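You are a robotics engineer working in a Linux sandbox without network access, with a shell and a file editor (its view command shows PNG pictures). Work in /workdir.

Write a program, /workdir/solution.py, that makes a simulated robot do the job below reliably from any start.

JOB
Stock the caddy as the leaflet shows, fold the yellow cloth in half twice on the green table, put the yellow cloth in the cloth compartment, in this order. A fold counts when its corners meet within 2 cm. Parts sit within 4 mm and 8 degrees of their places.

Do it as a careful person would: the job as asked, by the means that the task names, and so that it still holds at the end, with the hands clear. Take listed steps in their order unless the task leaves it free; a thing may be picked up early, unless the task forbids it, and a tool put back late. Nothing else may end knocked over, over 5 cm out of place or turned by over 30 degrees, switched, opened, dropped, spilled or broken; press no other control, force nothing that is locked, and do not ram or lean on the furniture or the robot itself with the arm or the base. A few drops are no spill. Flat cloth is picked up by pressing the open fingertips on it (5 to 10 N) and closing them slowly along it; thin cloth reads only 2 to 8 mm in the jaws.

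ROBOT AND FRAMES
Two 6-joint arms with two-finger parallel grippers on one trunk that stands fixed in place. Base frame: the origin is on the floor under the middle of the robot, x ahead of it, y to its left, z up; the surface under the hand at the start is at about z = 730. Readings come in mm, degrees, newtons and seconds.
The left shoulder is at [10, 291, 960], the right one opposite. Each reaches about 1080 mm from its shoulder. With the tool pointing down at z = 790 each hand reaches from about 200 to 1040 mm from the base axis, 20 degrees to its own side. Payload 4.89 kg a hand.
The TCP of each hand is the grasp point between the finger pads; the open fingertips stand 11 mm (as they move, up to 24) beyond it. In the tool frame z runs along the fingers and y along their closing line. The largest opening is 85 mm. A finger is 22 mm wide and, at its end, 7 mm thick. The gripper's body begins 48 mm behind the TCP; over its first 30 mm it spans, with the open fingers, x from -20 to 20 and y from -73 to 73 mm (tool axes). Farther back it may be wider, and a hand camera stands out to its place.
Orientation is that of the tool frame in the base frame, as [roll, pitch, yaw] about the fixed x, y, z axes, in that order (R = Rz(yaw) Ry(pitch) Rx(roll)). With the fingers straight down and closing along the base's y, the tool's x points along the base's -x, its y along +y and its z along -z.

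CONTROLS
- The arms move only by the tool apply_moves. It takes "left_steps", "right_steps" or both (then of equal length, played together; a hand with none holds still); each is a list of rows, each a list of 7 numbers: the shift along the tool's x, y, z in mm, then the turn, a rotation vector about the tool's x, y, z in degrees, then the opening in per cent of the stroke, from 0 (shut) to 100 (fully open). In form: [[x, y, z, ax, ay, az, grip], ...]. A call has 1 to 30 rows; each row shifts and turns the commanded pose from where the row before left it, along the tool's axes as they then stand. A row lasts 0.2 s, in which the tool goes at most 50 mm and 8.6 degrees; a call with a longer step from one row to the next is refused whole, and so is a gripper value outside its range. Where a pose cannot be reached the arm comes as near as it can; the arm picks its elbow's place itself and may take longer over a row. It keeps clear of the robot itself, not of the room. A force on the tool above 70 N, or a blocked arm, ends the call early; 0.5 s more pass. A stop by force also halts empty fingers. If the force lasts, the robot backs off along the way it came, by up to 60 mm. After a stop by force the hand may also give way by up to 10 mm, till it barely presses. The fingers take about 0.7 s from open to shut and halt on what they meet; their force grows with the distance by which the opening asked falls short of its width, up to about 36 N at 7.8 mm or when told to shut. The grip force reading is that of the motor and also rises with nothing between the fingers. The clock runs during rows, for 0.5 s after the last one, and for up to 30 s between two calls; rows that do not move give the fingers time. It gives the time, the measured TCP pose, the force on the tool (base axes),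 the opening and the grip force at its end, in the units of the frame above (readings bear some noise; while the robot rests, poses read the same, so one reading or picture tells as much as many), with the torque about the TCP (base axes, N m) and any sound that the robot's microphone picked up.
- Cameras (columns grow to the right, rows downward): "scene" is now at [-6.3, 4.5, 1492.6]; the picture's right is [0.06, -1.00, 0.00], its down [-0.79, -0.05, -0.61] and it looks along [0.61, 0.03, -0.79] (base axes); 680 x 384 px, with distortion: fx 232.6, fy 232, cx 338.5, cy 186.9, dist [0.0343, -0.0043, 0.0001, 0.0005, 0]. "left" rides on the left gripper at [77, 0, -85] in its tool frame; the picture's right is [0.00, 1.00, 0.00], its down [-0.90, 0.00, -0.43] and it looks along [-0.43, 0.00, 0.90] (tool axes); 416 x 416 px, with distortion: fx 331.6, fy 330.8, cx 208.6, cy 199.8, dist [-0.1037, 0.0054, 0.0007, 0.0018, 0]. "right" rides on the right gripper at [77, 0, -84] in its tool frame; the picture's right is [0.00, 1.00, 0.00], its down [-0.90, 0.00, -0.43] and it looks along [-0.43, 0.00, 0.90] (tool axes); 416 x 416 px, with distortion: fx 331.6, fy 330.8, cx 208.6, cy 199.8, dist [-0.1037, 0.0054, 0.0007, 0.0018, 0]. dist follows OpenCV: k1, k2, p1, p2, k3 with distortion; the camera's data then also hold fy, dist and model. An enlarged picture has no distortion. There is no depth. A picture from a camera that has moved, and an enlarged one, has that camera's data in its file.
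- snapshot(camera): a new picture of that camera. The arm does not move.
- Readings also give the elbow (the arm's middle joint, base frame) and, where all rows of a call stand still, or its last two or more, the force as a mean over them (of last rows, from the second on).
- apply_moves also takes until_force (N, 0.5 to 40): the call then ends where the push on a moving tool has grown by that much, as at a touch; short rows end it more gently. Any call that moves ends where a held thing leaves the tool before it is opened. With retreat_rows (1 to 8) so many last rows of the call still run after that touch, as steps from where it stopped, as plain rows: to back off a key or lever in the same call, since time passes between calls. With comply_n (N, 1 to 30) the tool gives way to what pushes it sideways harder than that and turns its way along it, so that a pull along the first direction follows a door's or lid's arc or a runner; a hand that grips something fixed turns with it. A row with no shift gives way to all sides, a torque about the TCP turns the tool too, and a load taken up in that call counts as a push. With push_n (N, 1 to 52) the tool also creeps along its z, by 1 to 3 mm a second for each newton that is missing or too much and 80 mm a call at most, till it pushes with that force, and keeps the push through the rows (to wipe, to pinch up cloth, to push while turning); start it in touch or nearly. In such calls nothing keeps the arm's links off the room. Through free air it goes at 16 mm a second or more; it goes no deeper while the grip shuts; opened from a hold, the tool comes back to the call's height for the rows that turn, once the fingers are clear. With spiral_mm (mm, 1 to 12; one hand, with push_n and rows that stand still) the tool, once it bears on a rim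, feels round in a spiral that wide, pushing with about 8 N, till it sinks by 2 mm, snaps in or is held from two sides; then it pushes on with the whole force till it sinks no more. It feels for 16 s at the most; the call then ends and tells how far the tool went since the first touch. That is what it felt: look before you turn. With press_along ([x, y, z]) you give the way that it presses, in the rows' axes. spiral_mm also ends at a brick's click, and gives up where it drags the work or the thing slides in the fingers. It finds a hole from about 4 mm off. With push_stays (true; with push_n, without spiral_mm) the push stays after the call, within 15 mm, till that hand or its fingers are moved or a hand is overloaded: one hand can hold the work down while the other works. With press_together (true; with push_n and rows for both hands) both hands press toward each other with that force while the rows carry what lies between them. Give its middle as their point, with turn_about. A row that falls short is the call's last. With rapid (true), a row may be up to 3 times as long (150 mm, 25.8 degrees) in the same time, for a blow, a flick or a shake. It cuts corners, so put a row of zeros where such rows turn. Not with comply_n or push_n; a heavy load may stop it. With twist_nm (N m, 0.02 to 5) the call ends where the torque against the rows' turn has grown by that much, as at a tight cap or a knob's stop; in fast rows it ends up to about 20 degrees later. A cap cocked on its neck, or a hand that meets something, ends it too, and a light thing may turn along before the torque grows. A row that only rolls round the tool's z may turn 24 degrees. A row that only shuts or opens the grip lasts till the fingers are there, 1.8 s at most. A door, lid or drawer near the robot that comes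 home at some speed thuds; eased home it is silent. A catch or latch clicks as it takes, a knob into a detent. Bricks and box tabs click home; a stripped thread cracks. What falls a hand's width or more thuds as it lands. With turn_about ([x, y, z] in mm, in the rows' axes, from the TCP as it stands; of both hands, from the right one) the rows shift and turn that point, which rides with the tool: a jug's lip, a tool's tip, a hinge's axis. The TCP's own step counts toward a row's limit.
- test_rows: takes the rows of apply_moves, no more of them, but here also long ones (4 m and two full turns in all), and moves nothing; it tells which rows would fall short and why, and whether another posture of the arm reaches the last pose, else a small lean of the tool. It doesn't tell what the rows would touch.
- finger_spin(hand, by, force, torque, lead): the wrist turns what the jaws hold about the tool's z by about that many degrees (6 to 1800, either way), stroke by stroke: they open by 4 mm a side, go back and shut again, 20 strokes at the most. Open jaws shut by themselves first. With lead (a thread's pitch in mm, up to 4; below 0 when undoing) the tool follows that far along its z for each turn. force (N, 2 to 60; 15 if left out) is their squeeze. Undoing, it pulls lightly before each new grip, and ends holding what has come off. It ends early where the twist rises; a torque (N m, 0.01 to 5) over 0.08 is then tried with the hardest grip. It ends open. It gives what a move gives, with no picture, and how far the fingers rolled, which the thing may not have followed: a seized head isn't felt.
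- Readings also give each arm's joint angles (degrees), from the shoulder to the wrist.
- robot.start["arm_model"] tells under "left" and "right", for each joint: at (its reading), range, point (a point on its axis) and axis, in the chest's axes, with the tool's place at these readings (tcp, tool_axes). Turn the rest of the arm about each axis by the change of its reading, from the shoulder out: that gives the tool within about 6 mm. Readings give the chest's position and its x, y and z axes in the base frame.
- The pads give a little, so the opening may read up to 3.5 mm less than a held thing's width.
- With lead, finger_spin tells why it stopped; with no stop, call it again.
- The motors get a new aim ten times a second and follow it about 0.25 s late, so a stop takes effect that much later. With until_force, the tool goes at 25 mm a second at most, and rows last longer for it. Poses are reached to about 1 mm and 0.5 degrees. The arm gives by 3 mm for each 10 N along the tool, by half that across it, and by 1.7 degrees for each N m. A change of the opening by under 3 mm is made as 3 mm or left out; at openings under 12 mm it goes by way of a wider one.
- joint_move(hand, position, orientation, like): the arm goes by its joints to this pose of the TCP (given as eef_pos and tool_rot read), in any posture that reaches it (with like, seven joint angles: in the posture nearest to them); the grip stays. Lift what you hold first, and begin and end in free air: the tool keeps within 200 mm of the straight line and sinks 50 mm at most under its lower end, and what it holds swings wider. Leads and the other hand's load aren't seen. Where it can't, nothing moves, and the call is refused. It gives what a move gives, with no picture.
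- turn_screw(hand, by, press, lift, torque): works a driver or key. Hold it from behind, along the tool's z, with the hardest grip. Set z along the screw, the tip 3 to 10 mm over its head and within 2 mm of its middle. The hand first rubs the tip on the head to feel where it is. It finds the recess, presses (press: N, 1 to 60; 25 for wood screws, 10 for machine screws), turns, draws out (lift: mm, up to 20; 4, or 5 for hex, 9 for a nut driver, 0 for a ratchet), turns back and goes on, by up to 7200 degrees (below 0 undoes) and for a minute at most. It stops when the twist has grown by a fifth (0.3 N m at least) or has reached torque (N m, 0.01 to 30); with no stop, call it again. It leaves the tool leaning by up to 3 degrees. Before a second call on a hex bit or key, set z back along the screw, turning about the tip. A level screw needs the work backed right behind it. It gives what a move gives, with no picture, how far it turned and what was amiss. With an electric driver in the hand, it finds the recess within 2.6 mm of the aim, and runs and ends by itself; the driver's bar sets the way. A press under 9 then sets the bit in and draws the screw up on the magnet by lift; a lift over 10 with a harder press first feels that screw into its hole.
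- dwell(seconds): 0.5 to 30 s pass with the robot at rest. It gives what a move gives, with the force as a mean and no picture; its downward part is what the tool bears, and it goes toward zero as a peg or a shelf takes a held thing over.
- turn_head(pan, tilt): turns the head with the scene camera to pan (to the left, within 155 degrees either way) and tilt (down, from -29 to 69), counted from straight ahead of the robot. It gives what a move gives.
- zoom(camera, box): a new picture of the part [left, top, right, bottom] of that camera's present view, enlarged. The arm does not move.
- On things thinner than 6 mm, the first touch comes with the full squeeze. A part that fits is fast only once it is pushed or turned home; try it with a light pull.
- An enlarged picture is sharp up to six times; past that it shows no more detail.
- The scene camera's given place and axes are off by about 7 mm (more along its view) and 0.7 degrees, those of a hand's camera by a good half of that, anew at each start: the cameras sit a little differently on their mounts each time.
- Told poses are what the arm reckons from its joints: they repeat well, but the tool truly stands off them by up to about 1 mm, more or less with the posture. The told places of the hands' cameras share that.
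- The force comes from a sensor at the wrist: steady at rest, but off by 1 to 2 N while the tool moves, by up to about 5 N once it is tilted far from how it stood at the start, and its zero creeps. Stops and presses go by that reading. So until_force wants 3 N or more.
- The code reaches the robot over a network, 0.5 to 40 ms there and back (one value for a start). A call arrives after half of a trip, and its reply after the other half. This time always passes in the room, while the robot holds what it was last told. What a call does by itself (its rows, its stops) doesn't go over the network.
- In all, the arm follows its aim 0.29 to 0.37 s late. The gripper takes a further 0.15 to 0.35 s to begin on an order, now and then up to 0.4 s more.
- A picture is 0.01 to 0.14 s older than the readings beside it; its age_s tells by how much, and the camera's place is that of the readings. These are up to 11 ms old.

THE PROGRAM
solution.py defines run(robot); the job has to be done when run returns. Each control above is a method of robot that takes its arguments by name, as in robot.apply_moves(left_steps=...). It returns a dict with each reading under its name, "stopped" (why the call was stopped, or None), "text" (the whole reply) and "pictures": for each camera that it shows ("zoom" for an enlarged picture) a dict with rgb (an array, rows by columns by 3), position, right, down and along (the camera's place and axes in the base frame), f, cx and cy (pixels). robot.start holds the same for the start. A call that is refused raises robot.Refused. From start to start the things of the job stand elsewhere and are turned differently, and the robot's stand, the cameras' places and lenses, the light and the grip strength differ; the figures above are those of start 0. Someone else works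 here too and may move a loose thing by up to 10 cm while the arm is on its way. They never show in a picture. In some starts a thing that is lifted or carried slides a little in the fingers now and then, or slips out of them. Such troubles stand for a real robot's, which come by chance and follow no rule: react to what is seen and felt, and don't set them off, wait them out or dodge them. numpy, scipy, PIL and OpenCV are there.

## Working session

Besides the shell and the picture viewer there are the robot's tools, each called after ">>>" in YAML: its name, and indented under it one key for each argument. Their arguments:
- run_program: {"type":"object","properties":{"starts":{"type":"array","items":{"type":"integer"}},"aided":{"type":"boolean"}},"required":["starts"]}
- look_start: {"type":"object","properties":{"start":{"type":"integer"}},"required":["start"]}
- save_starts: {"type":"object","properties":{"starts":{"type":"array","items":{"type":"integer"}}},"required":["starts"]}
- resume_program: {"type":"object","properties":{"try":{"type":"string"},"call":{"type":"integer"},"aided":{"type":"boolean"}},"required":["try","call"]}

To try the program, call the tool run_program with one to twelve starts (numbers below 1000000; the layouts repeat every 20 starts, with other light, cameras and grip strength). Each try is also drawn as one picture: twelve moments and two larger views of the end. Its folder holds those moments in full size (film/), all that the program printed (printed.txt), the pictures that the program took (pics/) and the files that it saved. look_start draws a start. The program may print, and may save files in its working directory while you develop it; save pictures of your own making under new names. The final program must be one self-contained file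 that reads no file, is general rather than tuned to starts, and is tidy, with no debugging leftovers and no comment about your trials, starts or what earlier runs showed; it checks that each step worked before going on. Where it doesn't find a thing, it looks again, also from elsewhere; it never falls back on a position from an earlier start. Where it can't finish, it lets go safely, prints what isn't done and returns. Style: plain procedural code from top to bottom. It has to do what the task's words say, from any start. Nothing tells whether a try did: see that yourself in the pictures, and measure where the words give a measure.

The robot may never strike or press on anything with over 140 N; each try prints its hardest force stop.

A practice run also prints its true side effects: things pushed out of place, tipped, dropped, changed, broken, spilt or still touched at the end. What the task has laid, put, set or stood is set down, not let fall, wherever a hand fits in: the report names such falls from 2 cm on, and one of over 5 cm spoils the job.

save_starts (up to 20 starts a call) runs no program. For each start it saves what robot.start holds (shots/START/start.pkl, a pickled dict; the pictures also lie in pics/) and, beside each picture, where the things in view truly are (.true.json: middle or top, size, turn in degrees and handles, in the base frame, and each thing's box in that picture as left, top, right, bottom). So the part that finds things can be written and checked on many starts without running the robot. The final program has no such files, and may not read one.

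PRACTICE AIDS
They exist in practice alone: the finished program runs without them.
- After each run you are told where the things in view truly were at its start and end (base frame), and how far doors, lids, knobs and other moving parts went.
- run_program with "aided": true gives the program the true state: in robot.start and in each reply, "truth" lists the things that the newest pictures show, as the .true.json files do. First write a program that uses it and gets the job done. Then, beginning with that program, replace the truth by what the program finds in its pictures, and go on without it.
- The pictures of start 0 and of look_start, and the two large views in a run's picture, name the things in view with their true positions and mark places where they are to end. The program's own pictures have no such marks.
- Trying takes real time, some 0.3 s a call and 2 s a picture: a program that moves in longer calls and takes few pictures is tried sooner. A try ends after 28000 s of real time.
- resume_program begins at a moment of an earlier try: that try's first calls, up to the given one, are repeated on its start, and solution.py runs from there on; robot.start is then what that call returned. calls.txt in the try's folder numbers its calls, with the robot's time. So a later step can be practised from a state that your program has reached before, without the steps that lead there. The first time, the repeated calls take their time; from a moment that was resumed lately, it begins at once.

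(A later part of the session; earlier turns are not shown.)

View /workdir/pics/m.png

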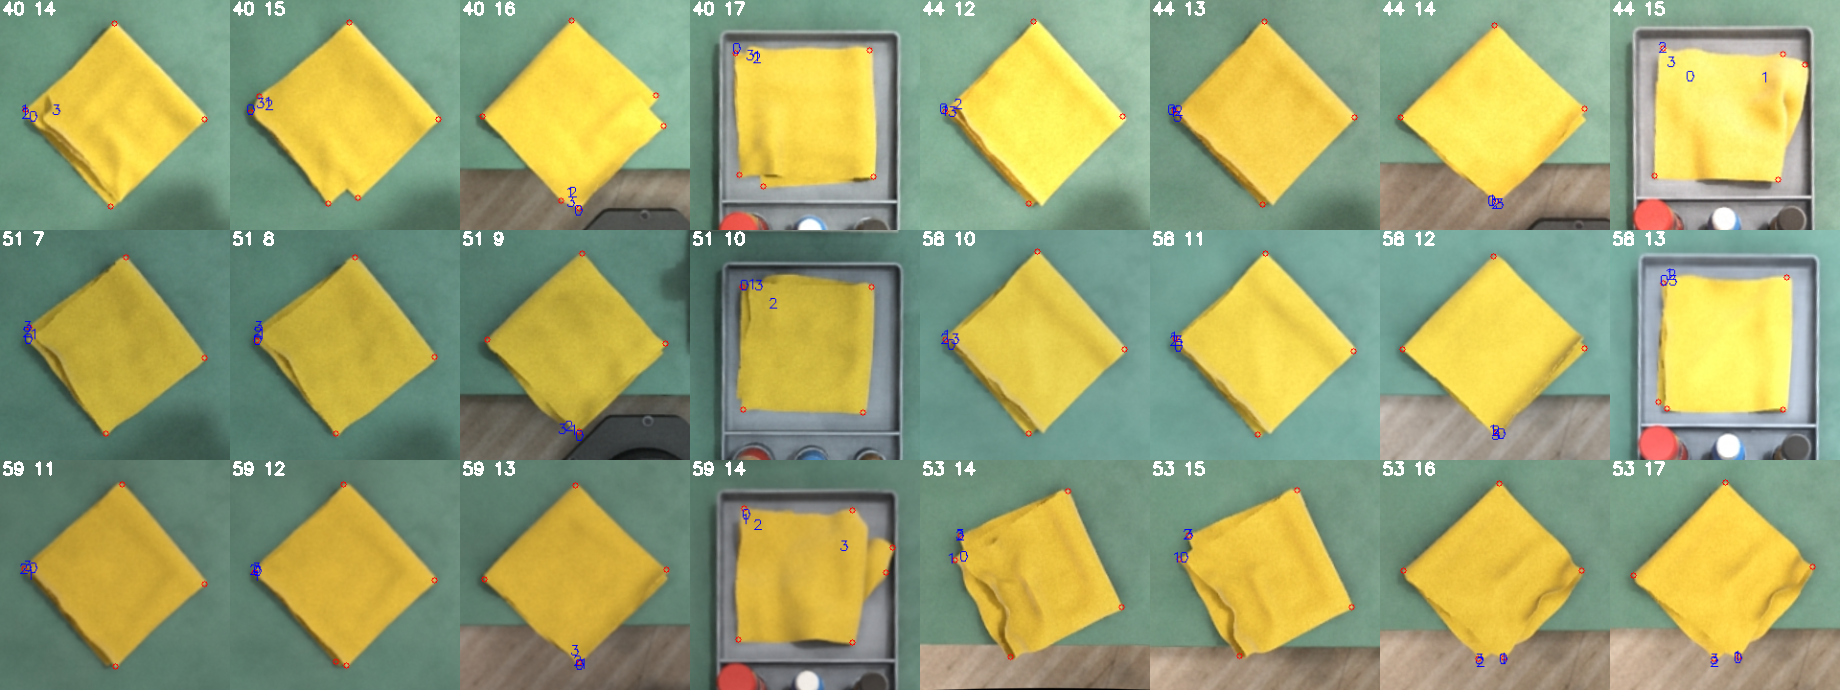

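```bash
cd /workdir; wc -l src/*.py; cat src/f_cloth.py | sed -n 1,520p
```

```text
  123 src/a_head.py
  217 src/b_move.py
   74 src/c_see.py
  266 src/d_find.py
  370 src/e_parts.py
  728 src/f_cloth.py
   34 src/z_run.py
 1812 total


# ---------------------------------------------------------------- seeing the cloth
# A cloth as seen is its outline and the points within it, both in x and y.

def cloth_in(pic, around, half, step, z):
    """The largest yellow patch over the green table within a square, taken to lie at this height."""
    near, right, left = S['table']
    points = flat(around, TABLE + z) + grid(half, step).reshape(int(2 * half / step) + 1, -1, 3)
    pixels = project(pic, points)
    tint = sample(pic['rgb'][..., 0].astype(np.float32) - pic['rgb'][..., 2], pixels)
    mask = ((sample(coloured(pic, 'yellow'), pixels) > 0.5) & (tint > 0.45 * cv2.dilate(tint, np.ones((7, 7)))) &
            (points[..., 0] > near - 60) & (points[..., 1] > right) & (points[..., 1] < left)).astype(np.uint8)
    contour = max(cv2.findContours(mask, cv2.RETR_EXTERNAL, cv2.CHAIN_APPROX_NONE)[0], key=cv2.contourArea, default=None)
    if contour is None or cv2.contourArea(contour) * step ** 2 < 5000:
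        return None
    filled = cv2.fillPoly(np.zeros_like(mask), [contour], 1)
    return points[contour[:, 0, 1], contour[:, 0, 0], :2], points[filled > 0][:, :2]


def cloth_from_head():
    for hand in HANDS:
        park(hand)
    for pan, tilt in ((10, 52), (35, 48), (-20, 48)):
        call('turn_head', pan=pan, tilt=tilt)
        cloth = cloth_in(head_picture(), (S['table'][0] + 300, np.mean(S['table'][1:])), 600, 4, 10)
        if cloth:
            return cloth[1].mean(0)
    raise RuntimeError("the yellow cloth wasn't found")


def look_down(point, distance):
    """The left hand's picture from above a point, with the right arm out of the way."""
    poses = [view(flat(point, TABLE), down(0, lean), distance) for lean in range(-12, 40, 6)]
    pose = next((pose for pose in poses if reachable('left', *pose)), poses[-1])
    raised = {hand: (lifted(hand, 190), S['aim'][hand][1]) for hand in HANDS}
    goals = {'left': pose, 'right': (np.array([min(point[0], 600), min(point[1] - 330, raised['right'][0][1]), TABLE + 260]), down())}
    ways = {hand: route(hand, raised[hand], goals[hand]) for hand in HANDS}
    if not move({hand: [raised[hand], ways[hand][0], (*goals[hand], 85)] for hand in HANDS}, wait=1):
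        go('right', *goals['right'])
        go('left', *pose, 85, wait=1)
    return snapshot('left')


def look_at_cloth(around=None, z=2):
    """The whole cloth as seen from above."""
    for attempt in range(6):
        around = cloth_from_head() if around is None else around
        pic = look_down(around, 490 + 30 * attempt)
        cloth = cloth_in(pic, around, 330, 1, z)
        if cloth:
            u, v = project(pic, np.insert(cloth[0], 2, TABLE + z, axis=1)).T
            clear_of_fingers = (v < 252) | (abs(u - pic['cx']) < 108)
            if clear_of_fingers.all() and min(u.min(), v.min()) > 5 and max(u.max(), v.max()) < 410:
                return cloth
        around = cloth and (cloth[0].min(0) + cloth[0].max(0)) / 2
    raise RuntimeError("the yellow cloth wasn't seen whole")


def find_table_edge():
    """Note where the green top begins, as the left hand's camera sees it from above."""
    near, right, left = S['table']
    pic = look_down(work_area() - [60, 0], 490)
    offsets = grid(40, 1).reshape(81, 81, 3) * [1, 5, 0]
    green = sample(coloured(pic, 'table'), project(pic, offsets + [near, work_area()[1], TABLE])).mean(1)
    if green.max() > 0.2 and green[0] < green.max() / 2:
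        S['table'] = (near + offsets[np.argmax(green > green.max() / 2), 0, 0], right, left)


def openness(cloth):
    return len(cloth[1]) / CLOTH ** 2


def wedge(cloth, point, reach):
    """The direction in which the cloth lies from a point of its outline, and the angle that it fills there."""
    offsets = cloth[1][abs(cloth[1][:, 0] - point[0]) < reach] - point
    offsets = offsets[np.hypot(*offsets.T) < reach]
    return unit(offsets.mean(0)), 360 * len(offsets) / (np.pi * reach ** 2)


def bluntness(cloth, point):
    """How much blunter than a cloth's corner the outline is at a point."""
    return (max(0, wedge(cloth, point, 16)[1] - 106) + max(0, wedge(cloth, point, 40)[1] - 100)) / 20


def square_corner(cloth, tip, along):
    """Whether a tip is a flat corner with one of its edges in this direction."""
    inward, angle = wedge(cloth, tip, 45)
    return 78 < angle < 108 and 0.55 < inward @ along < 0.83


def tips(cloth):
    """The points where the outline juts out."""
    outline, found = cloth[0], []
    bends = cv2.approxPolyDP(outline.astype(np.float32)[:, None], 4, True)[:, 0].astype(float)
    for point in sorted(bends, key=lambda point: wedge(cloth, point, 40)[1]):
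        inward, angle = wedge(cloth, point, 40)
        if angle < 155 and all(norm(point - other) > 22 for other in found):
            close = outline[np.hypot(*(outline - point).T) < 14]
            found.append(close[np.argmin(close @ inward)])
    return found


def extremes(cloth, turned=0):
    """The outermost points of a four-sided cloth that lies turned by about this much: near right, far right,
    far left and near left."""
    angle = turned + wrap(cv2.minAreaRect(cloth[0].astype(np.float32))[2] - turned, 90)
    return np.array([cloth[0][np.argmax(cloth[0] @ way(angle + a))] for a in (-135, -45, 45, 135)])


def corners_of(cloth, turned=0):
    """Where its sides meet, in the same order."""
    ends, lines = extremes(cloth, turned), []
    for a, b in zip(ends, np.roll(ends, -1, 0)):
        length = max(norm(b - a), 1)
        share, off = ((cloth[0] - a) @ way(heading(b - a) + square) / length for square in (0, 90))
        side = (abs(share - 0.5) < 0.4) & (abs(off) < 0.2)
        slope, start = np.polyfit(share[side], off[side], 1) if side.sum() > 20 else (0, 0)
        normal = way(heading(b - a) + 90 + np.degrees(slope))
        lines.append([*normal, normal @ (a + start * length * normal)])
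    return np.array([np.linalg.lstsq(pair[:, :2], pair[:, 2], rcond=None)[0] for pair in np.stack([np.roll(lines, 1, 0), lines], 1)])


def sides_of(corners):
    """The lengths of the right, the far, the left and the near side."""
    return np.hypot(*(corners - np.roll(corners, -1, 0)).T)


def missing(cloth, corners):
    """By how much the outline falls short of each corner."""
    return np.array([((corner - cloth[0]) @ unit(corner - corners.mean(0))).min() for corner in corners])


def four_sided(cloth):
    corners = corners_of(cloth)
    return openness(cloth) > 0.68 and 185 < sides_of(corners).min() and sides_of(corners).max() < 300


def faults(cloth):
    """How far each corner of a nearly open cloth is from lying flat. Up to 1 is as good as flat."""
    ends = extremes(cloth)
    shapes = [max(abs(wedge(cloth, end, 16)[1] - 104) / 22, abs(wedge(cloth, end, 40)[1] - 95) / 14, norm(end - corner) / 7)
              for end, corner in zip(ends, corners_of(cloth))]
    short = np.maximum(0, CLOTH - 4 - sides_of(ends))
    return shapes + (short + np.roll(short, 1)) / 30


def skew(cloth):
    """How far the far edge is shifted to the left of the near one, measured against the right and the left side."""
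    ends = extremes(cloth)
    return (norm(ends[2] - ends[0]) - norm(ends[3] - ends[1])) / np.sqrt(2)


def cloth_end(cloth, point, outward):
    """A point near the outline, moved along a direction to where the cloth ends."""
    along, aside = ((cloth[0] - point) @ way(heading(outward) + square) for square in (0, 90))
    return point + outward * along[(abs(aside) < 12) & (abs(along) < 40)].max(initial=-40)


def folded(cloth, times, allowance):
    """Whether the outline is that of the cloth folded once or twice, with no layer standing out."""
    corners = corners_of(cloth, FOLD_HEADING - 180)
    excess = sides_of(corners) - np.array([3 - times, 1, 3 - times, 1]) * CLOTH / 2
    return (-10 - allowance < excess.min() and excess.max() < 6 + allowance and
            missing(cloth, corners).max() < 9 + allowance and abs(openness(cloth) - 0.5 ** times) < 0.022 + allowance / 400)


# ---------------------------------------------------------------- handling the cloth

def work_area():
    """The middle of the free place beside the caddy."""
    wall = in_caddy(grid(1, 2) * [*CADDY_HALF, 0])[:, 1].max()
    return np.array([S['table'][0] + 170, wall + 200])


def fingertips_at(spot, z, R, opening=0):
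    """The hand's pose that brings the lowest edge of the fingertips to a height over a spot of the table."""
    edge = -11 * np.sign(R[2, 0]) * min(1, abs(R[2, 0]) / 0.1)
    return flat(spot, TABLE + z) - R @ [edge, 0, finger_length(opening)], R


def stretched_to(hand, spot, z, R):
    """The same for shut fingers, which lean away from the shoulder or toward it as far as the arm's reach needs."""
    away = spot - shoulder(hand)[:2]
    for angle in range(0, 46, 3):
        A = tipped(away, angle if norm(away) > 600 else -angle) @ R
        p = flat(spot, TABLE + z) - A[:, 2] * finger_length(0)
        if STRETCH[0] + 5 < stretch_and_roll(hand, p, A)[0] < STRETCH[1] - 5:
            break
    return p, A


def fingertips(hand):
    p, R = S['aim'][hand]
    return p + R[:, 2] * finger_length(0)


def leans_for(hand, spot, yaw, opening):
    """The leans with which a hand can press both fingertips on a spot, the least first."""
    points, leans = hand_points(opening), []
    for lean in (0, 12, -12, 22, -22, 32, -32) if spot[0] > S['table'][0] + 5 else ():
        poses = [fingertips_at(spot, z, down(yaw, lean), opening) for z in (0, 60)]
        if all(reachable(hand, *pose) for pose in poses) and clearance(poses[0][0] + points @ poses[0][1].T) > 10:
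            leans.append(lean)
    return leans


def press(spots, newtons, floor=0):
    """Set each hand's fingertips on its spot, on a floor of this height, with about this force."""
    free = {hand: force(hand)[2] for hand in spots}
    depths = {hand: newtons / 3.3 - 1.3 - floor for hand in spots}
    for hand in spots:
        S['aim'][hand] = (measured(hand)[0], S['aim'][hand][1])
    for attempt in range(5):
        move({hand: [fingertips_at(spot, -depths[hand], S['aim'][hand][1], width(hand))] for hand, spot in spots.items()},
             step=10, wait=1)
        lack = {hand: newtons - force(hand)[2] + free[hand] for hand in spots}
        if max(map(abs, lack.values())) < 2:
            break
        depths = {hand: depths[hand] + lack[hand] / 3.3 for hand in spots}


def slide_fingers(shifts, first, last, rise, pace=6, ease=2):
    """Open or shut the fingers along the cloth while each hand moves by its shift, then raise the hands.
    They ease off where they are nearly shut, and go on when a ridge gives way between them."""
    openings = [*np.linspace(first, max(last, 12), int(abs(last - first) / pace) + 1)[1:], last, last, last]
    ways = {}
    for hand, shift in shifts.items():
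        p, R = S['aim'][hand]
        ways[hand] = [(p + shift * (opening - first) / (last - first) + UP * np.interp(opening, (12, 24), (ease, 0)) -
                       0.85 * (finger_length(opening) - finger_length(first)) * R[:, 2], R, opening) for opening in openings]
        ways[hand].append((ways[hand][-1][0] + UP * rise, R, last))
    for attempt in range(3):
        if move(ways) or last > first or 'held thing' not in str(S['reply']['stopped']):
            break
        ways = {hand: [station for station in ways[hand] if station[2] < max(map(width, ways)) + 3] for hand in ways}


def approach(hand, spot, R, opening):
    """The stations that bring the fingertips just over a spot."""
    above = stretched_to(hand, spot, 140, R)
    return [route(hand, S['aim'][hand], above)[0], (*above, opening)] + [fingertips_at(spot, z, R, opening) for z in (60, 20)]


def touch(grips, opening, newtons, floor=0):
    """Press each hand's fingertips on its spot, turned as given. Tells whether the hands got there."""
    arrived = move({hand: approach(hand, *grip[:2], opening) for hand, grip in grips.items()}, wait=1)
    if arrived:
        press({hand: grip[0] for hand, grip in grips.items()}, newtons, floor)
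    return arrived


def holding(hands):
    return all(0.9 < width(hand) < 20 for hand in hands)


def pinch(grips, opening, newtons=6, pace=6, floor=0):
    """Pinch up the cloth, shifting the hands while the fingers shut. Tells whether every hand holds cloth."""
    if touch(grips, opening, newtons, floor):
        slide_fingers({hand: flat(grip[2]) for hand, grip in grips.items()}, opening, 0, 8, pace)
    return holding(grips)


def let_go(hands):
    """Open the hands and raise them. If they are in the air, they first lower the cloth onto the free table."""
    held = np.mean([fingertips(hand) for hand in hands], 0)
    if held[2] > TABLE + 40:
        shift = flat(work_area()) - flat(held)
        move({hand: [(lifted(hand, 190),), (lifted(hand, 190) + shift,),
                     (shifted(hand, shift + UP * (TABLE + 25 - fingertips(hand)[2])),)] for hand in hands})
    move({hand: [(None, None, 42), (None,), (None,), (None,), (lifted(hand, 90),)] for hand in hands})


def line_held():
    """The line between both hands' fingertips: each hand's rotation against it, its span, middle and heading."""
    left, right = (fingertips(hand)[:2] for hand in HANDS)
    angle = 90 + wrap(heading(left - right) - 90)
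    return {hand: spin(-angle) @ S['aim'][hand][1] for hand in HANDS}, norm(left - right), (left + right) / 2, angle


def holding_at(holds, span, centre, z, angle=90, tilt=np.eye(3)):
    """The poses of both hands that bring the held line's middle to a place and height, at this heading."""
    return {hand: stretched_to(hand, centre + SIDE[hand] * span / 2 * way(angle), z, tilt @ spin(angle) @ R)
            for hand, R in holds.items()}


def carry_cloth(stations, **options):
    """Take the hands through the stations. Tells whether they got there and still hold the cloth."""
    done = move({hand: [station[hand] for station in stations] for hand in stations[0]}, **options)
    return done and holding(stations[0])


def unpinch(spots, ahead):
    """Let two ridges go and draw them flat: the fingers press on both sides of each and slide ahead as they open."""
    move({hand: [(shifted(hand, UP * 3), None, 24), (None,), (None,)] for hand in spots})
    press(spots, 6)
    slide_fingers({hand: 38 * flat(ahead) for hand in spots}, 24, 64, 90, 8)


def iron(corner, inward, floor=0):
    """Wipe a corner flat: one left finger stays on the cloth while the other slides out over the corner.
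    On a stack of layers the sliding finger rises a little."""
    spot, slope = corner + 60 * inward, floor / 5
    options = [(abs(lean) + abs(wrap(yaw - 30)) / 30, down(yaw, lean)) for yaw in heading(inward) + np.array([90, -90])
               for lean in leans_for('left', spot, yaw, 20) if lean in leans_for('left', spot - 31 * inward, yaw, 82)]
    if options and touch({'left': (spot, tipped(-inward, slope) @ min(options, key=lambda option: option[0])[1])}, 20, 6, floor):
        slide_fingers({'left': 31 * flat(-inward, np.radians(slope))}, 20, 82, 70, 8)


# ---------------------------------------------------------------- spreading the cloth

def drag_out(cloth, used):
    """Hang the cloth from a tip and lay it down along the table, which brings out its corners.
    Gives the place where that tip comes to lie."""
    centre, start, end = cloth[1].mean(0), work_area() + [30, 380], work_area() + [30, -100]

    def merit(tip):
        return norm(tip - centre) / 40 - bluntness(cloth, tip) - 3 * any(norm(tip - spot) < 60 for spot in used)

    choices = [(tip, wedge(cloth, tip, 30)[0]) for tip in sorted(tips(cloth), key=merit, reverse=True)]
    for tip, inward in choices + [(centre, way(0)), (centre, way(90))]:
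        spot = tip + 22 * inward
        for twist in (0, 45):
            flips = sorted((0, -180), key=lambda flip: abs(wrap(heading(inward) + twist + flip) - 90 - twist - flip))
            options = [(flip, lean) for flip in flips for lean in leans_for('left', spot, heading(inward) + twist + flip, 38)]
            if not options:
                continue
            flip, lean = options[0]
            yaw, R = heading(inward) + twist + flip, down(90 + twist + flip)
            if pinch({'left': (spot, down(yaw, lean), (0, 0))}, 38, pace=40, floor=CADDY_FLOOR * in_compartment(spot)):
                raised = stretched_to('left', spot, 200, down(yaw))
                drag = ((start - [0, 100], 345), (end + [0, 55], 30), (end, 10))
                if move({'left': [raised] + route('left', raised, stretched_to('left', start, 390, R))}, wait=1):
                    move({'left': [stretched_to('left', place, z, R) for place, z in drag]}, step=35)
                let_go(['left'])
                return [end - [0, 20]]
            let_go(['left'])
    raise RuntimeError("the yellow cloth couldn't be picked up")


def lay_ends(direction):
    """Where the held edge begins and ends its way, toward the far side (1) or toward the robot (-1)."""
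    near, y = S['table'][0], work_area()[1] + 10
    far = min(near + 370, shoulder('right')[0] + np.sqrt(1040 ** 2 - (y - 120 - shoulder('right')[1]) ** 2))
    return [np.array([x, y]) for x in ((near - 60, min(near + 295, far - 70)) if direction > 0 else (far, near + 70))]


def tip_grips(hand, spot, yaws, angle, direction):
    """The ways in which a hand can pinch a spot at about these yaws and follow the held line from its heading
    to the end of its way: the effort, the rotation and the arm's line, the easiest first."""
    goal, grips = lay_ends(direction)[1] + [0, SIDE[hand] * 125], []
    for yaw in (facing + flip for facing in yaws for flip in (0, 180)):
        final = yaw + 90 - angle
        poses = [stretched_to(hand, place, z, down(a)) for place, z, a in ((spot, 100, yaw), (goal, 100, final), (goal, 8, final))]
        rolls = [stretch_and_roll(hand, *pose)[1] for pose in poses]
        if max(map(abs, rolls)) < 150 and np.ptp(rolls) < 150 and clearance(poses[2][0] + hand_points(44) @ poses[2][1].T) > 10:
            for lean in leans_for(hand, spot, yaw, 44):
                effort = abs(lean) / 40 + abs(wrap(yaw - yaws[0], 180)) / 40 + 0.2 * (way(final)[1] > 0)
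                grips.append((effort, down(yaw, lean), arm_line(hand, *fingertips_at(spot, 0, down(yaw, lean)))))
    return sorted(grips, key=lambda grip: grip[0])


def upright(holds):
    return {hand: down(heading(R[:, 1]) - 90) for hand, R in holds.items()}


def hanging_up(holds, span, centre, angle, direction):
    """The stations that lift the held line and bring it square to the start of its way."""
    start = lay_ends(direction)[0]
    return [holding_at(A, span - 3, centre + share * (start - centre), z, angle + share * (90 - angle))
            for share, z, A in ((0, 110, holds), (0.5, 230, holds), (1, 275, upright(holds)))]


def plan_edge(cloth, ends, insets):
    """How both hands can pinch an edge near its ends, the left one first: the effort, the grips and the direction
    of laying. Given an inset, a ridge is drawn up that far from the end; else the tip is squeezed from its sides."""
    along = unit(ends[0] - ends[1])
    angle = 90 + wrap(heading(along) - 90)
    if abs(angle - 90) > 110:
        return None
    direction = -1 if (cloth[1].mean(0) - ends[0]) @ way(angle - 90) > 0 else 1
    spots, shifts, options = [], [], []
    for hand, end, inset in zip(HANDS, ends, insets):
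        other = -SIDE[hand] * along
        if inset:
            spot, shift, yaws = end + inset * other + 34 * direction * way(angle + 90), 0 * other, [angle]
        else:
            inward = wedge(cloth, end, 45)[0]
            spot, shift, yaws = end + 26 * inward, 10 * other, heading(inward) + np.array([0, 25, -25])
        spots.append(spot)
        shifts.append(shift)
        options.append(tip_grips(hand, spot, yaws, angle, direction))
    pairs = [(a, b) for a in options[0] for b in options[1] if lines_apart(a[2], b[2])]
    for pair in sorted(pairs, key=lambda pair: pair[0][0] + pair[1][0])[:12]:
        grips = {hand: (spot, grip[1], shift) for hand, spot, grip, shift in zip(HANDS, spots, pair, shifts)}
        holds = {hand: spin(-angle) @ grip[1] for hand, grip in grips.items()}
        lift = hanging_up(holds, norm(spots[0] - spots[1]) - 20, np.mean(spots, 0), angle, direction)
        if ways_apart({hand: approach(hand, *grips[hand][:2], 42) + [station[hand] for station in lift] for hand in HANDS}):
            return pair[0][0] + pair[1][0] + abs(angle - 90) / 200 + (direction < 0) * (0.4 + 2 * four_sided(cloth)), grips, direction
    return None


def sides_to_hold(cloth, used):
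    """The sides of a nearly open cloth, each with its drawbacks, its ends and how far from these to pinch it."""
    corners = corners_of(cloth)
    cuts = missing(cloth, corners)
    held = np.array([any(norm(corner - spot) < 85 for spot in used) for corner in corners])
    for pair in ([i, (i + step) % 4] for i in range(4) for step in (1, -1)):
        short = max(0, 264 - norm(corners[pair[0]] - corners[pair[1]]))
        yield short / 15 + np.maximum(0, cuts[pair] - 5).sum() / 20 + 1.2 * held[pair].sum(), corners[pair], np.clip(2 * cuts[pair] + 10, 22, 50)


def tips_to_hold(cloth, used):
    """The same for the pairs of tips that may be neighbouring corners. They are never the two that were held last."""
    points = tips(cloth)
    blunt = [bluntness(cloth, point) for point in points]
    held = [int(np.argmin([norm(point - spot) for point in points])) for spot in used if points]
    for i, j in ((i, j) for i, a in enumerate(points) for j, b in enumerate(points) if 180 < norm(a - b) < 335):
        length, along = norm(points[i] - points[j]), unit(points[j] - points[i])
        across = (cloth[0] - points[i]) @ way(heading(along) + 90)
        overhang = -(across * np.sign(across.mean())).min()
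        cost = blunt[i] + blunt[j] + max(0, 266 - length) / 20 + max(0, length - 280) / 25 + max(0, overhang - 10) / 12
        if len(held) != 1:
            cost += (0, 0.6, np.inf)[sum(any(norm(points[k] - spot) < 70 for spot in used) for k in (i, j))]
        elif held[0] in (i, j):
            cost += 2 * (length > max(290, np.hypot(*(cloth[0] - points[held[0]]).T).max() - 10)) - blunt[held[0]]
        else:
            cost += 3
        yield cost, (points[i], points[j]), [22 * square_corner(cloth, points[k], toward) for k, toward in ((i, along), (j, -along))]


def best_edge(cloth, used):
    """The grips and the direction with which the cloth is best hung up and laid down anew, or None."""
    best = (8 if len(used) == 1 or openness(cloth) > 0.48 else 3, None)
    edges = sides_to_hold(cloth, used) if four_sided(cloth) else tips_to_hold(cloth, used)
    for cost, ends, insets in sorted(edges, key=lambda edge: edge[0]):
        plan = cost < best[0] and plan_edge(cloth, ends, insets)
        if plan and cost + plan[0] < best[0]:
            best = (cost + plan[0], plan[1:])
    return best[1]


def pinch_tips(grips, direction):
    """Pinch up two tips. A hand that slides off a stiff corner tries again across the edge between them."""
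    if not pinch(grips, 42, 7, 8) and max(map(width, HANDS)) > 20:
        return False
    angle = line_held()[3]
    for hand, other in (HANDS, HANDS[::-1]):
        spot, arm = grips[hand][0], arm_line(other, *S['aim'][other])
        options = tip_grips(hand, spot, [angle], angle, direction) if width(hand) <= 0.9 else []
        options = [R for _, R, line in options if lines_apart(line, arm) and R[:, 1] @ grips[hand][1][:, 1] > -0.1]
        if options:
            go(hand, lifted(hand, 50), opening=44)
            pinch({hand: (spot + 14 * direction * way(angle + 90), options[0], (0, 0))}, 44, 7, 8)
    return holding(HANDS)


def setting_down(hand, spot, R):
    """The rotation nearest to this one with which a hand can press both fingertips on a spot."""
    yaw = heading(R[:, 1]) - 90
    leans = leans_for(hand, spot, yaw, 44)
    return down(yaw, leans[0]) if leans else stretched_to(hand, spot, 0, R)[1]


def stretch_edge(grips, direction):
    """Hang the cloth from an edge, draw that taut and lay the cloth down. On the way to the far side it is drawn
    up over the table's edge, which combs out tucked corners. Gives the places where it was held."""
    start, end = lay_ends(direction)
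    ahead, places = np.array([direction, 0.0]), [grips[hand][0] for hand in HANDS]
    if pinch_tips(grips, direction):
        holds, span, centre, angle = line_held()
        if carry_cloth(hanging_up(holds, span, centre, angle, direction), wait=1):
            move({hand: [(shifted(hand, [0, SIDE[hand] * max(8, 155 - span / 2), 0]),)] for hand in HANDS}, step=4, until_force=3)
            holds, span = upright(holds), line_held()[1] - 5
            spots = {hand: end + [0, SIDE[hand] * span / 2] for hand in HANDS}
            turned = {hand: setting_down(hand, spots[hand], spin(90) @ holds[hand]) for hand in HANDS}
            path = ((5, 90), (70, 60)) if direction > 0 else ((20, 242), (100, 208), (175, 150))
            laying = [holding_at(holds, span, start + x * ahead, z) for x, z in path]
            laying += [{hand: fingertips_at(spots[hand] + x * ahead, z, turned[hand]) for hand in HANDS}
                       for x, z in ((-30, 40), (0, 24), (-15, 4))]
            if carry_cloth(laying, step=30):
                unpinch({hand: spot - 15 * ahead for hand, spot in spots.items()}, ahead)
                return [spot + 30 * ahead for spot in spots.values()]
        places = [fingertips(hand)[:2] for hand in HANDS]
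    let_go(HANDS)
    return places


def square_up(cloth):
    """Draw a skewed cloth square: press on the ends of its short diagonal and slide the hands apart."""
    ends = extremes(cloth)[[3, 1] if skew(cloth) > 0 else [2, 0]]
    along = unit(ends[0] - ends[1])
    spots = {hand: end - SIDE[hand] * 48 * along for hand, end in zip(HANDS, ends)}
    if touch({hand: (spot, setting_down(hand, spot, down(heading(spot - shoulder(hand)[:2])))) for hand, spot in spots.items()}, 32, 5):
        move({hand: [(shifted(hand, SIDE[hand] * flat(along) * (2.3 + 0.38 * abs(skew(cloth)))),)] for hand in HANDS}, step=3)
    move({hand: [(lifted(hand, 90),)] for hand in HANDS})


def smooth(cloth, limit):
    """Iron a nearly open cloth and draw it square while that helps. Gives the cloth and whether it then lies flat."""
    strokes, pulls = np.zeros(4), 0
    while four_sided(cloth) and openness(cloth) > 0.8 and sides_of(corners_of(cloth)).min() > 222:
        corners, fault = corners_of(cloth), faults(cloth)
        tucked = missing(cloth, corners) > 7 * limit
        if (tucked & (strokes > 0)).any():
            break
        if not tucked.any() and abs(skew(cloth)) > 4.5 * max(limit, fault.max()) and pulls < 4:
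            square_up(cloth)
            pulls += 1
        elif fault.max() < limit:
            return cloth, abs(skew(cloth)) < 8 * limit
        elif strokes[fault.argmax()] < 3 and strokes.sum() < 8:
            for k in np.flatnonzero(tucked if tucked.any() else fault >= max(limit, 0.8 * fault.max())):
                iron(corners[k], unit(corners.mean(0) - corners[k]))
                strokes[k] += 1
        else:
            break
        cloth = look_at_cloth(work_area())
    return cloth, False
```

```bash
cd /workdir; sed -n 520,730p src/f_cloth.py; cat src/z_run.py
```

```text
def spread(cloth):
    """Work the cloth until it lies flat and square, and give it as it then lies."""
    used, best, idle = [], 0, 0
    for attempt in range(30):
        cloth, lies_flat = smooth(cloth, 1.1 + 0.05 * max(0, attempt - 6))
        if lies_flat:
            return cloth
        best, idle = max(best, openness(cloth)), 0 if openness(cloth) > best + 0.04 else idle + 1
        plan = idle < 3 + 3 * (best > 0.75) and best_edge(cloth, used)
        if plan:
            used = stretch_edge(*plan)
        else:
            used, best = drag_out(cloth, used), 0
        cloth = look_at_cloth(work_area())
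    raise RuntimeError("the yellow cloth didn't come to lie flat")


# ---------------------------------------------------------------- folding the cloth

def first_fold(cloth):
    """Lift the cloth by its middle line and lay it down doubled, with the crease toward the robot's right.
    The way down sweeps the hems back along the table and then keeps the cloth taut."""
    corners = corners_of(cloth)
    along = unit(corners[2:].sum(0) - corners[:2].sum(0))
    spots = {'left': corners[2:].mean(0) - 16 * along, 'right': corners[:2].mean(0) + 16 * along}
    grips = {hand: (spot, leaning(hand, [spot], heading(along) - 180, 0, 6 * SIDE[hand]), (0, 0)) for hand, spot in spots.items()}
    if not pinch(grips, 44, 9):
        return let_go(HANDS)
    holds, span, centre, angle = line_held()
    ahead = way(FOLD_HEADING + 90)
    path = ((154, 140, 0), (142, 114, 0), (86, 106, 0), (48, 80, 0), (16, 41, 21), (0, 12, 35))
    for end in (work_area() - [x, 0] for x in range(22, 63, 10)):
        stations = [holding_at(upright(holds), span - 3, end - back * ahead, z, FOLD_HEADING, tipped(-ahead, lean)) for back, z, lean in path]
        if reachable('right', *stations[0]['right']):
            break
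    if not (carry_cloth([holding_at(holds, span - 3, centre, 150, angle), stations[0]], step=30, wait=2) and
            carry_cloth(stations[1:], step=18, wait=1)):
        return let_go(HANDS)
    move({hand: [(shifted(hand, UP * 4), None, 16), (None,), (None,), (shifted(hand, flat(36 * ahead, 24)),),
                 (shifted(hand, flat(36 * ahead, 120)),)] for hand in HANDS}, step=20)


def leaning(hand, spots, yaw, first, step):
    """The rotation with the least lean, from the first on, with which a hand reaches each of these spots."""
    for lean in range(first, 41 * np.sign(step), step):
        if all(reachable(hand, *fingertips_at(spot, 0, down(yaw, lean))) for spot in spots):
            break
    return down(yaw, lean)


def second_fold(strip):
    """Lay the doubled cloth's far end on its near end. One finger of each hand stands on the cloth while the other
    rolls the end up against it; the right hand leans aside to leave room. Leaving, the fingers unroll the end."""
    corners = corners_of(strip, FOLD_HEADING - 180)
    across = unit(corners[2] - corners[1])
    ahead, angle = way(heading(across) + 90), heading(across)
    ends = {'left': corners[[2, 3]] - 24 * across, 'right': corners[[1, 0]] + 12 * across}
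    spots = {hand: cloth_end(strip, ends[hand][0], -ahead) + 18 * ahead for hand in HANDS}
    goals = {hand: cloth_end(strip, ends[hand][1], ahead) - 40 * ahead - 3 * across for hand in HANDS}
    turned = {hand: leaning(hand, [spots[hand], goals[hand]], angle + flip, lean, 6)
              for hand, flip, lean in (('left', -180, 0), ('right', 0, 28))}
    if touch({hand: (spots[hand], tipped(ahead, 4) @ turned[hand]) for hand in HANDS}, 50, 10, 2.3):
        slide_fingers({hand: flat(25 * ahead, -1.7) for hand in HANDS}, 50, 0, 0, ease=1)
    arc = ((0, 10, 0), (0.2, 55, 4.5), (0.45, 86, 12), (0.7, 68, 15), (0.9, 32, 15), (1, 10, 15))
    stations = [{hand: fingertips_at((1 - share) * (spots[hand] + 25 * ahead) + share * goals[hand], z, tipped(-ahead, lean) @ turned[hand])
                 for hand in HANDS} for share, z, lean in arc]
    if not (holding(HANDS) and carry_cloth(stations, step=18, wait=1)):
        return let_go(HANDS)
    move({hand: [(shifted(hand, UP * 2), None, 18), (None,), (None,)] +
          [fingertips_at(goals[hand] + x * ahead, z, tipped(ahead, 4) @ turned[hand], 18) for x, z in ((0, 11), (48, 11))]
          for hand in HANDS}, step=10)
    move({hand: [(lifted(hand, 130),)] for hand in HANDS})


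def loose_corner(quarter, outward):
    """The corner of the twice folded cloth that lies most in a direction, and the direction of its diagonal."""
    corners = corners_of(quarter, FOLD_HEADING)
    k = np.argmax(corners @ outward)
    return corners[k], unit(corners[k] - corners[k - 2])


# ---------------------------------------------------------------- putting the cloth away
# The folded cloth is slid till its loose corners stand out over the table's near edge, and is taken there by its faces.

def scooping(place, z, opening, lean):
    """The left hand's station that has its lower fingertip at a place and height, with the fingers slanting ahead."""
    R = tipped(way(0), 35) @ down(90, lean)
    return flat(place, TABLE + z) - R @ [0, opening / 2, finger_length(opening)], R, opening


def stowing(length, lean):
    """The places, heights and rotations through which the left hand lays the cloth into the compartment, from where
    it hangs by this length over one corner to where its loose corners lie in the opposite one."""
    outward = way(S['caddy'][2] + 45)
    end = in_caddy(COMPARTMENT)[:2] + (length - 100) * outward
    start = end - (length - 2) * outward + 12 * way(S['caddy'][2])
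    path = ((0, length + 6, 0), (0.12, length - 10, 0), (0.42, 0.76 * length, 6), (0.72, 0.45 * length, 14),
            (0.92, 0.18 * length, 20), (1, 8 + lean / 6, 20))
    return [(start + share * (end - start), CADDY_FLOOR + z, tipped(-outward, slant) @ down(S['caddy'][2] - 45, lean))
            for share, z, slant in path]


def scoop_lean(y):
    """The least lean with which the left hand can scoop this far to the left and then reach the compartment."""
    for lean in range(0, 31, 6):
        poses = [scooping((S['table'][0] - 55, y), z, 80, lean)[:2] for z in (-24, 30, 110)]
        poses += [(flat(place, TABLE + z) - R[:, 2] * finger_length(0), R) for place, z, R in stowing(160, lean)]
        if all(reachable('left', *pose) for pose in poses):
            break
    return lean


def slide_to_edge(quarter, outward):
    """Press on the folded cloth, turn its loose corners toward the robot and slide them out over the table's edge.
    Gives the place where it then lies."""
    corner, outward = loose_corner(quarter, outward)
    spot, yaw = corner - 88 * outward, heading(outward) - 90
    least = work_area()[1] - 70
    goal = np.array([S['table'][0] + 42, min(np.arange(max(spot[1], least + 1), least, -10), key=lambda y: scoop_lean(y + 10))])
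    turning = np.array([max(spot[0], S['table'][0] + 150), goal[1]]) if abs(wrap(yaw - 90)) > 20 else goal
    stations = ((spot, yaw), (turning, yaw), (turning, 90), (goal, 90))
    lean = next((lean for lean in (0, 10, -10, 20, -20) if
                 all(reachable('left', *fingertips_at(place, 5, down(angle, lean), 76)) for place, angle in stations)), 0)
    if touch({'left': (spot, down(yaw, lean))}, 76, 5, 7):
        offset = (S['aim']['left'][0] - flat(spot)) @ down(yaw, lean)
        move({'left': [(flat(place) + down(angle, lean) @ offset, down(angle, lean)) for place, angle in stations[1:]]}, step=14, wait=1)
    go('left', lifted('left', 90))
    return goal


def scoop(tip, lean):
    """Take the overhanging corners with one finger under them and one above. Tells whether the layers lie flat
    between the fingers; if they don't, they are let go again."""
    near = S['table'][0]
    above = [scooping((tip[0] + x, tip[1]), z, 80, lean) for x, z in ((-20, 120), (-20, 30), (-10, -24))]
    under = [scooping((near + x, tip[1]), z, 80, lean) for x, z in ((-22, -24), (-14, -6), (-10, 7))]
    if move({'left': [route('left', S['aim']['left'], above[0][:2])[0]] + above}, wait=1) and move({'left': under}, step=6, wait=1):
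        slide_fingers({'left': 37 * under[0][1][:, 1]}, 80, 0, 0, 9, 0)
        if 2 < width('left') < 7:
            return True
        slide_fingers({'left': -37 * under[0][1][:, 1]}, 0, 80, 0, 9, 0)
    move({'left': under[::-1] + above[::-1]}, step=15)
    return False


def lay_in_compartment(grip, length, lean):
    """Lift the scooped cloth from the place of its grip, lay it into the compartment and pat its loose corners down."""
    laying, outward = stowing(length, lean), way(S['caddy'][2] + 45)
    (start, _, R), (end, _, slanted) = laying[0], laying[-1]
    lift = [(grip + [x, 0], z, tipped(way(0), slant) @ down(90, lean)) for x, z, slant in ((15, 45, 35), (65, 125, 17), (130, length + 80, 0))]
    hang = lift + [(start + [30, 110], length + 100, down(0, lean)), (start, length + 60, R), laying[0]]
    for stations, step in ((hang, 25), (laying[1:], 16)):
        if not carry_cloth([{'left': stretched_to('left', *station)} for station in stations], step=step, wait=3):
            return let_go(['left'])
    away = [stretched_to('left', end + x * outward, z, A) for x, z, A in ((20, 32, slanted), (32, 60, R), (20, 120, R))]
    move({'left': [(shifted('left', UP * 3), None, 20), (None,), (None,)] + away}, step=10)
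    spot = end + 18 * outward
    touch({'left': (spot, setting_down('left', spot, R))}, 0, 8, CADDY_FLOOR + 6)
    go('left', lifted('left', 120))


def look_at_caddy():
    for x, distance in ((-30, 330), (30, 420)):
        if refind_caddy(look_down(in_caddy([x, 0, 0]), distance)) is not None:
            break


def put_away(quarter):
    """Take the folded cloth from the table to the compartment. Gives the cloth as it then lies."""
    outward = way(FOLD_HEADING - 45)
    look_at_caddy()
    park('right')
    for attempt in range(3):
        quarter, outward = look_at_cloth(slide_to_edge(quarter, outward) + [40, 0], 6), way(180)
        if not folded(quarter, 2, 10):
            break
        near, xs = S['table'][0], quarter[0][:, 0]
        tip = np.array([xs.min(), quarter[0][xs < xs.min() + 25, 1].mean()])
        if 34 < near - tip[0] < 54 and scoop(tip, scoop_lean(tip[1])):
            lay_in_compartment(np.array([near - 9, tip[1]]), xs.max() - near + 9, scoop_lean(tip[1]))
            look_at_caddy()
            return look_at_cloth(in_caddy(COMPARTMENT)[:2], CADDY_FLOOR + 8)
    return look_at_cloth(quarter[1].mean(0))


def fold_and_stow():
    """Spread the cloth, fold it twice and put it away, checking each step. After a bad one it is spread anew."""
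    find_table_edge()
    cloth = look_at_cloth(work_area())
    for allowance in (0, 1, 2, 4, 6, 9):
        first_fold(spread(cloth))
        cloth = look_at_cloth(work_area(), 4)
        if not folded(cloth, 1, allowance):
            continue
        second_fold(cloth)
        cloth = look_at_cloth(work_area() + [-20, 90], 8)
        if not folded(cloth, 2, allowance + 8):
            continue
        corner, outward = loose_corner(cloth, way(FOLD_HEADING - 45))
        iron(corner, way(heading(outward) + 191), 6)
        cloth = look_at_cloth(cloth[1].mean(0), 8)
        if not folded(cloth, 2, allowance):
            continue
        cloth = put_away(cloth)
        if folded(cloth, 2, allowance + 3) and in_compartment(cloth[0], 3).all():
            return
    raise RuntimeError("the yellow cloth didn't come out neatly folded")


# ---------------------------------------------------------------- the job

def begin(robot):
    S.clear()
    S.update({'robot': robot, 'reply': robot.start, 'parts': {}, 'stocked': [], 'dropped': set(), 'head shift': np.zeros(3),
              'mount': {hand: np.zeros(6) for hand in HANDS}, 'grip': {hand: 100.0 for hand in HANDS}})
    S['aim'] = {hand: measured(hand) for hand in HANDS}


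def clear_hands():
    """Lower whatever is still held until it rests, let it go, and take both hands away."""
    S['aim'] = {hand: measured(hand) for hand in HANDS}
    held = [hand for hand in HANDS if width(hand) > 0.85 * S['grip'][hand] + 0.9 and S['grip'][hand] < 60]
    if held:
        move({hand: [(shifted(hand, UP * (TABLE + 8 - fingertips(hand)[2])),)] for hand in held}, step=5, until_force=4)
        move({hand: [(None, None, width(hand) + 12), (None,), (None,), (None,)] for hand in held})
    for hand in HANDS:
        park(hand)


def run(robot):
    begin(robot)
    try:
        survey()
        for name in PARTS:
            stock(name)
        fold_and_stow()
        print('Done: the caddy is stocked, and the yellow cloth lies folded twice in its compartment.')
    except (RuntimeError, robot.Refused) as trouble:
        undone = [f'the {name} into its holder' for name in loose_parts()] + ['the yellow cloth folded and into its compartment']
        print(f'Stopped, because {trouble}. Not done: {"; ".join(undone)}.')
    clear_hands()
```

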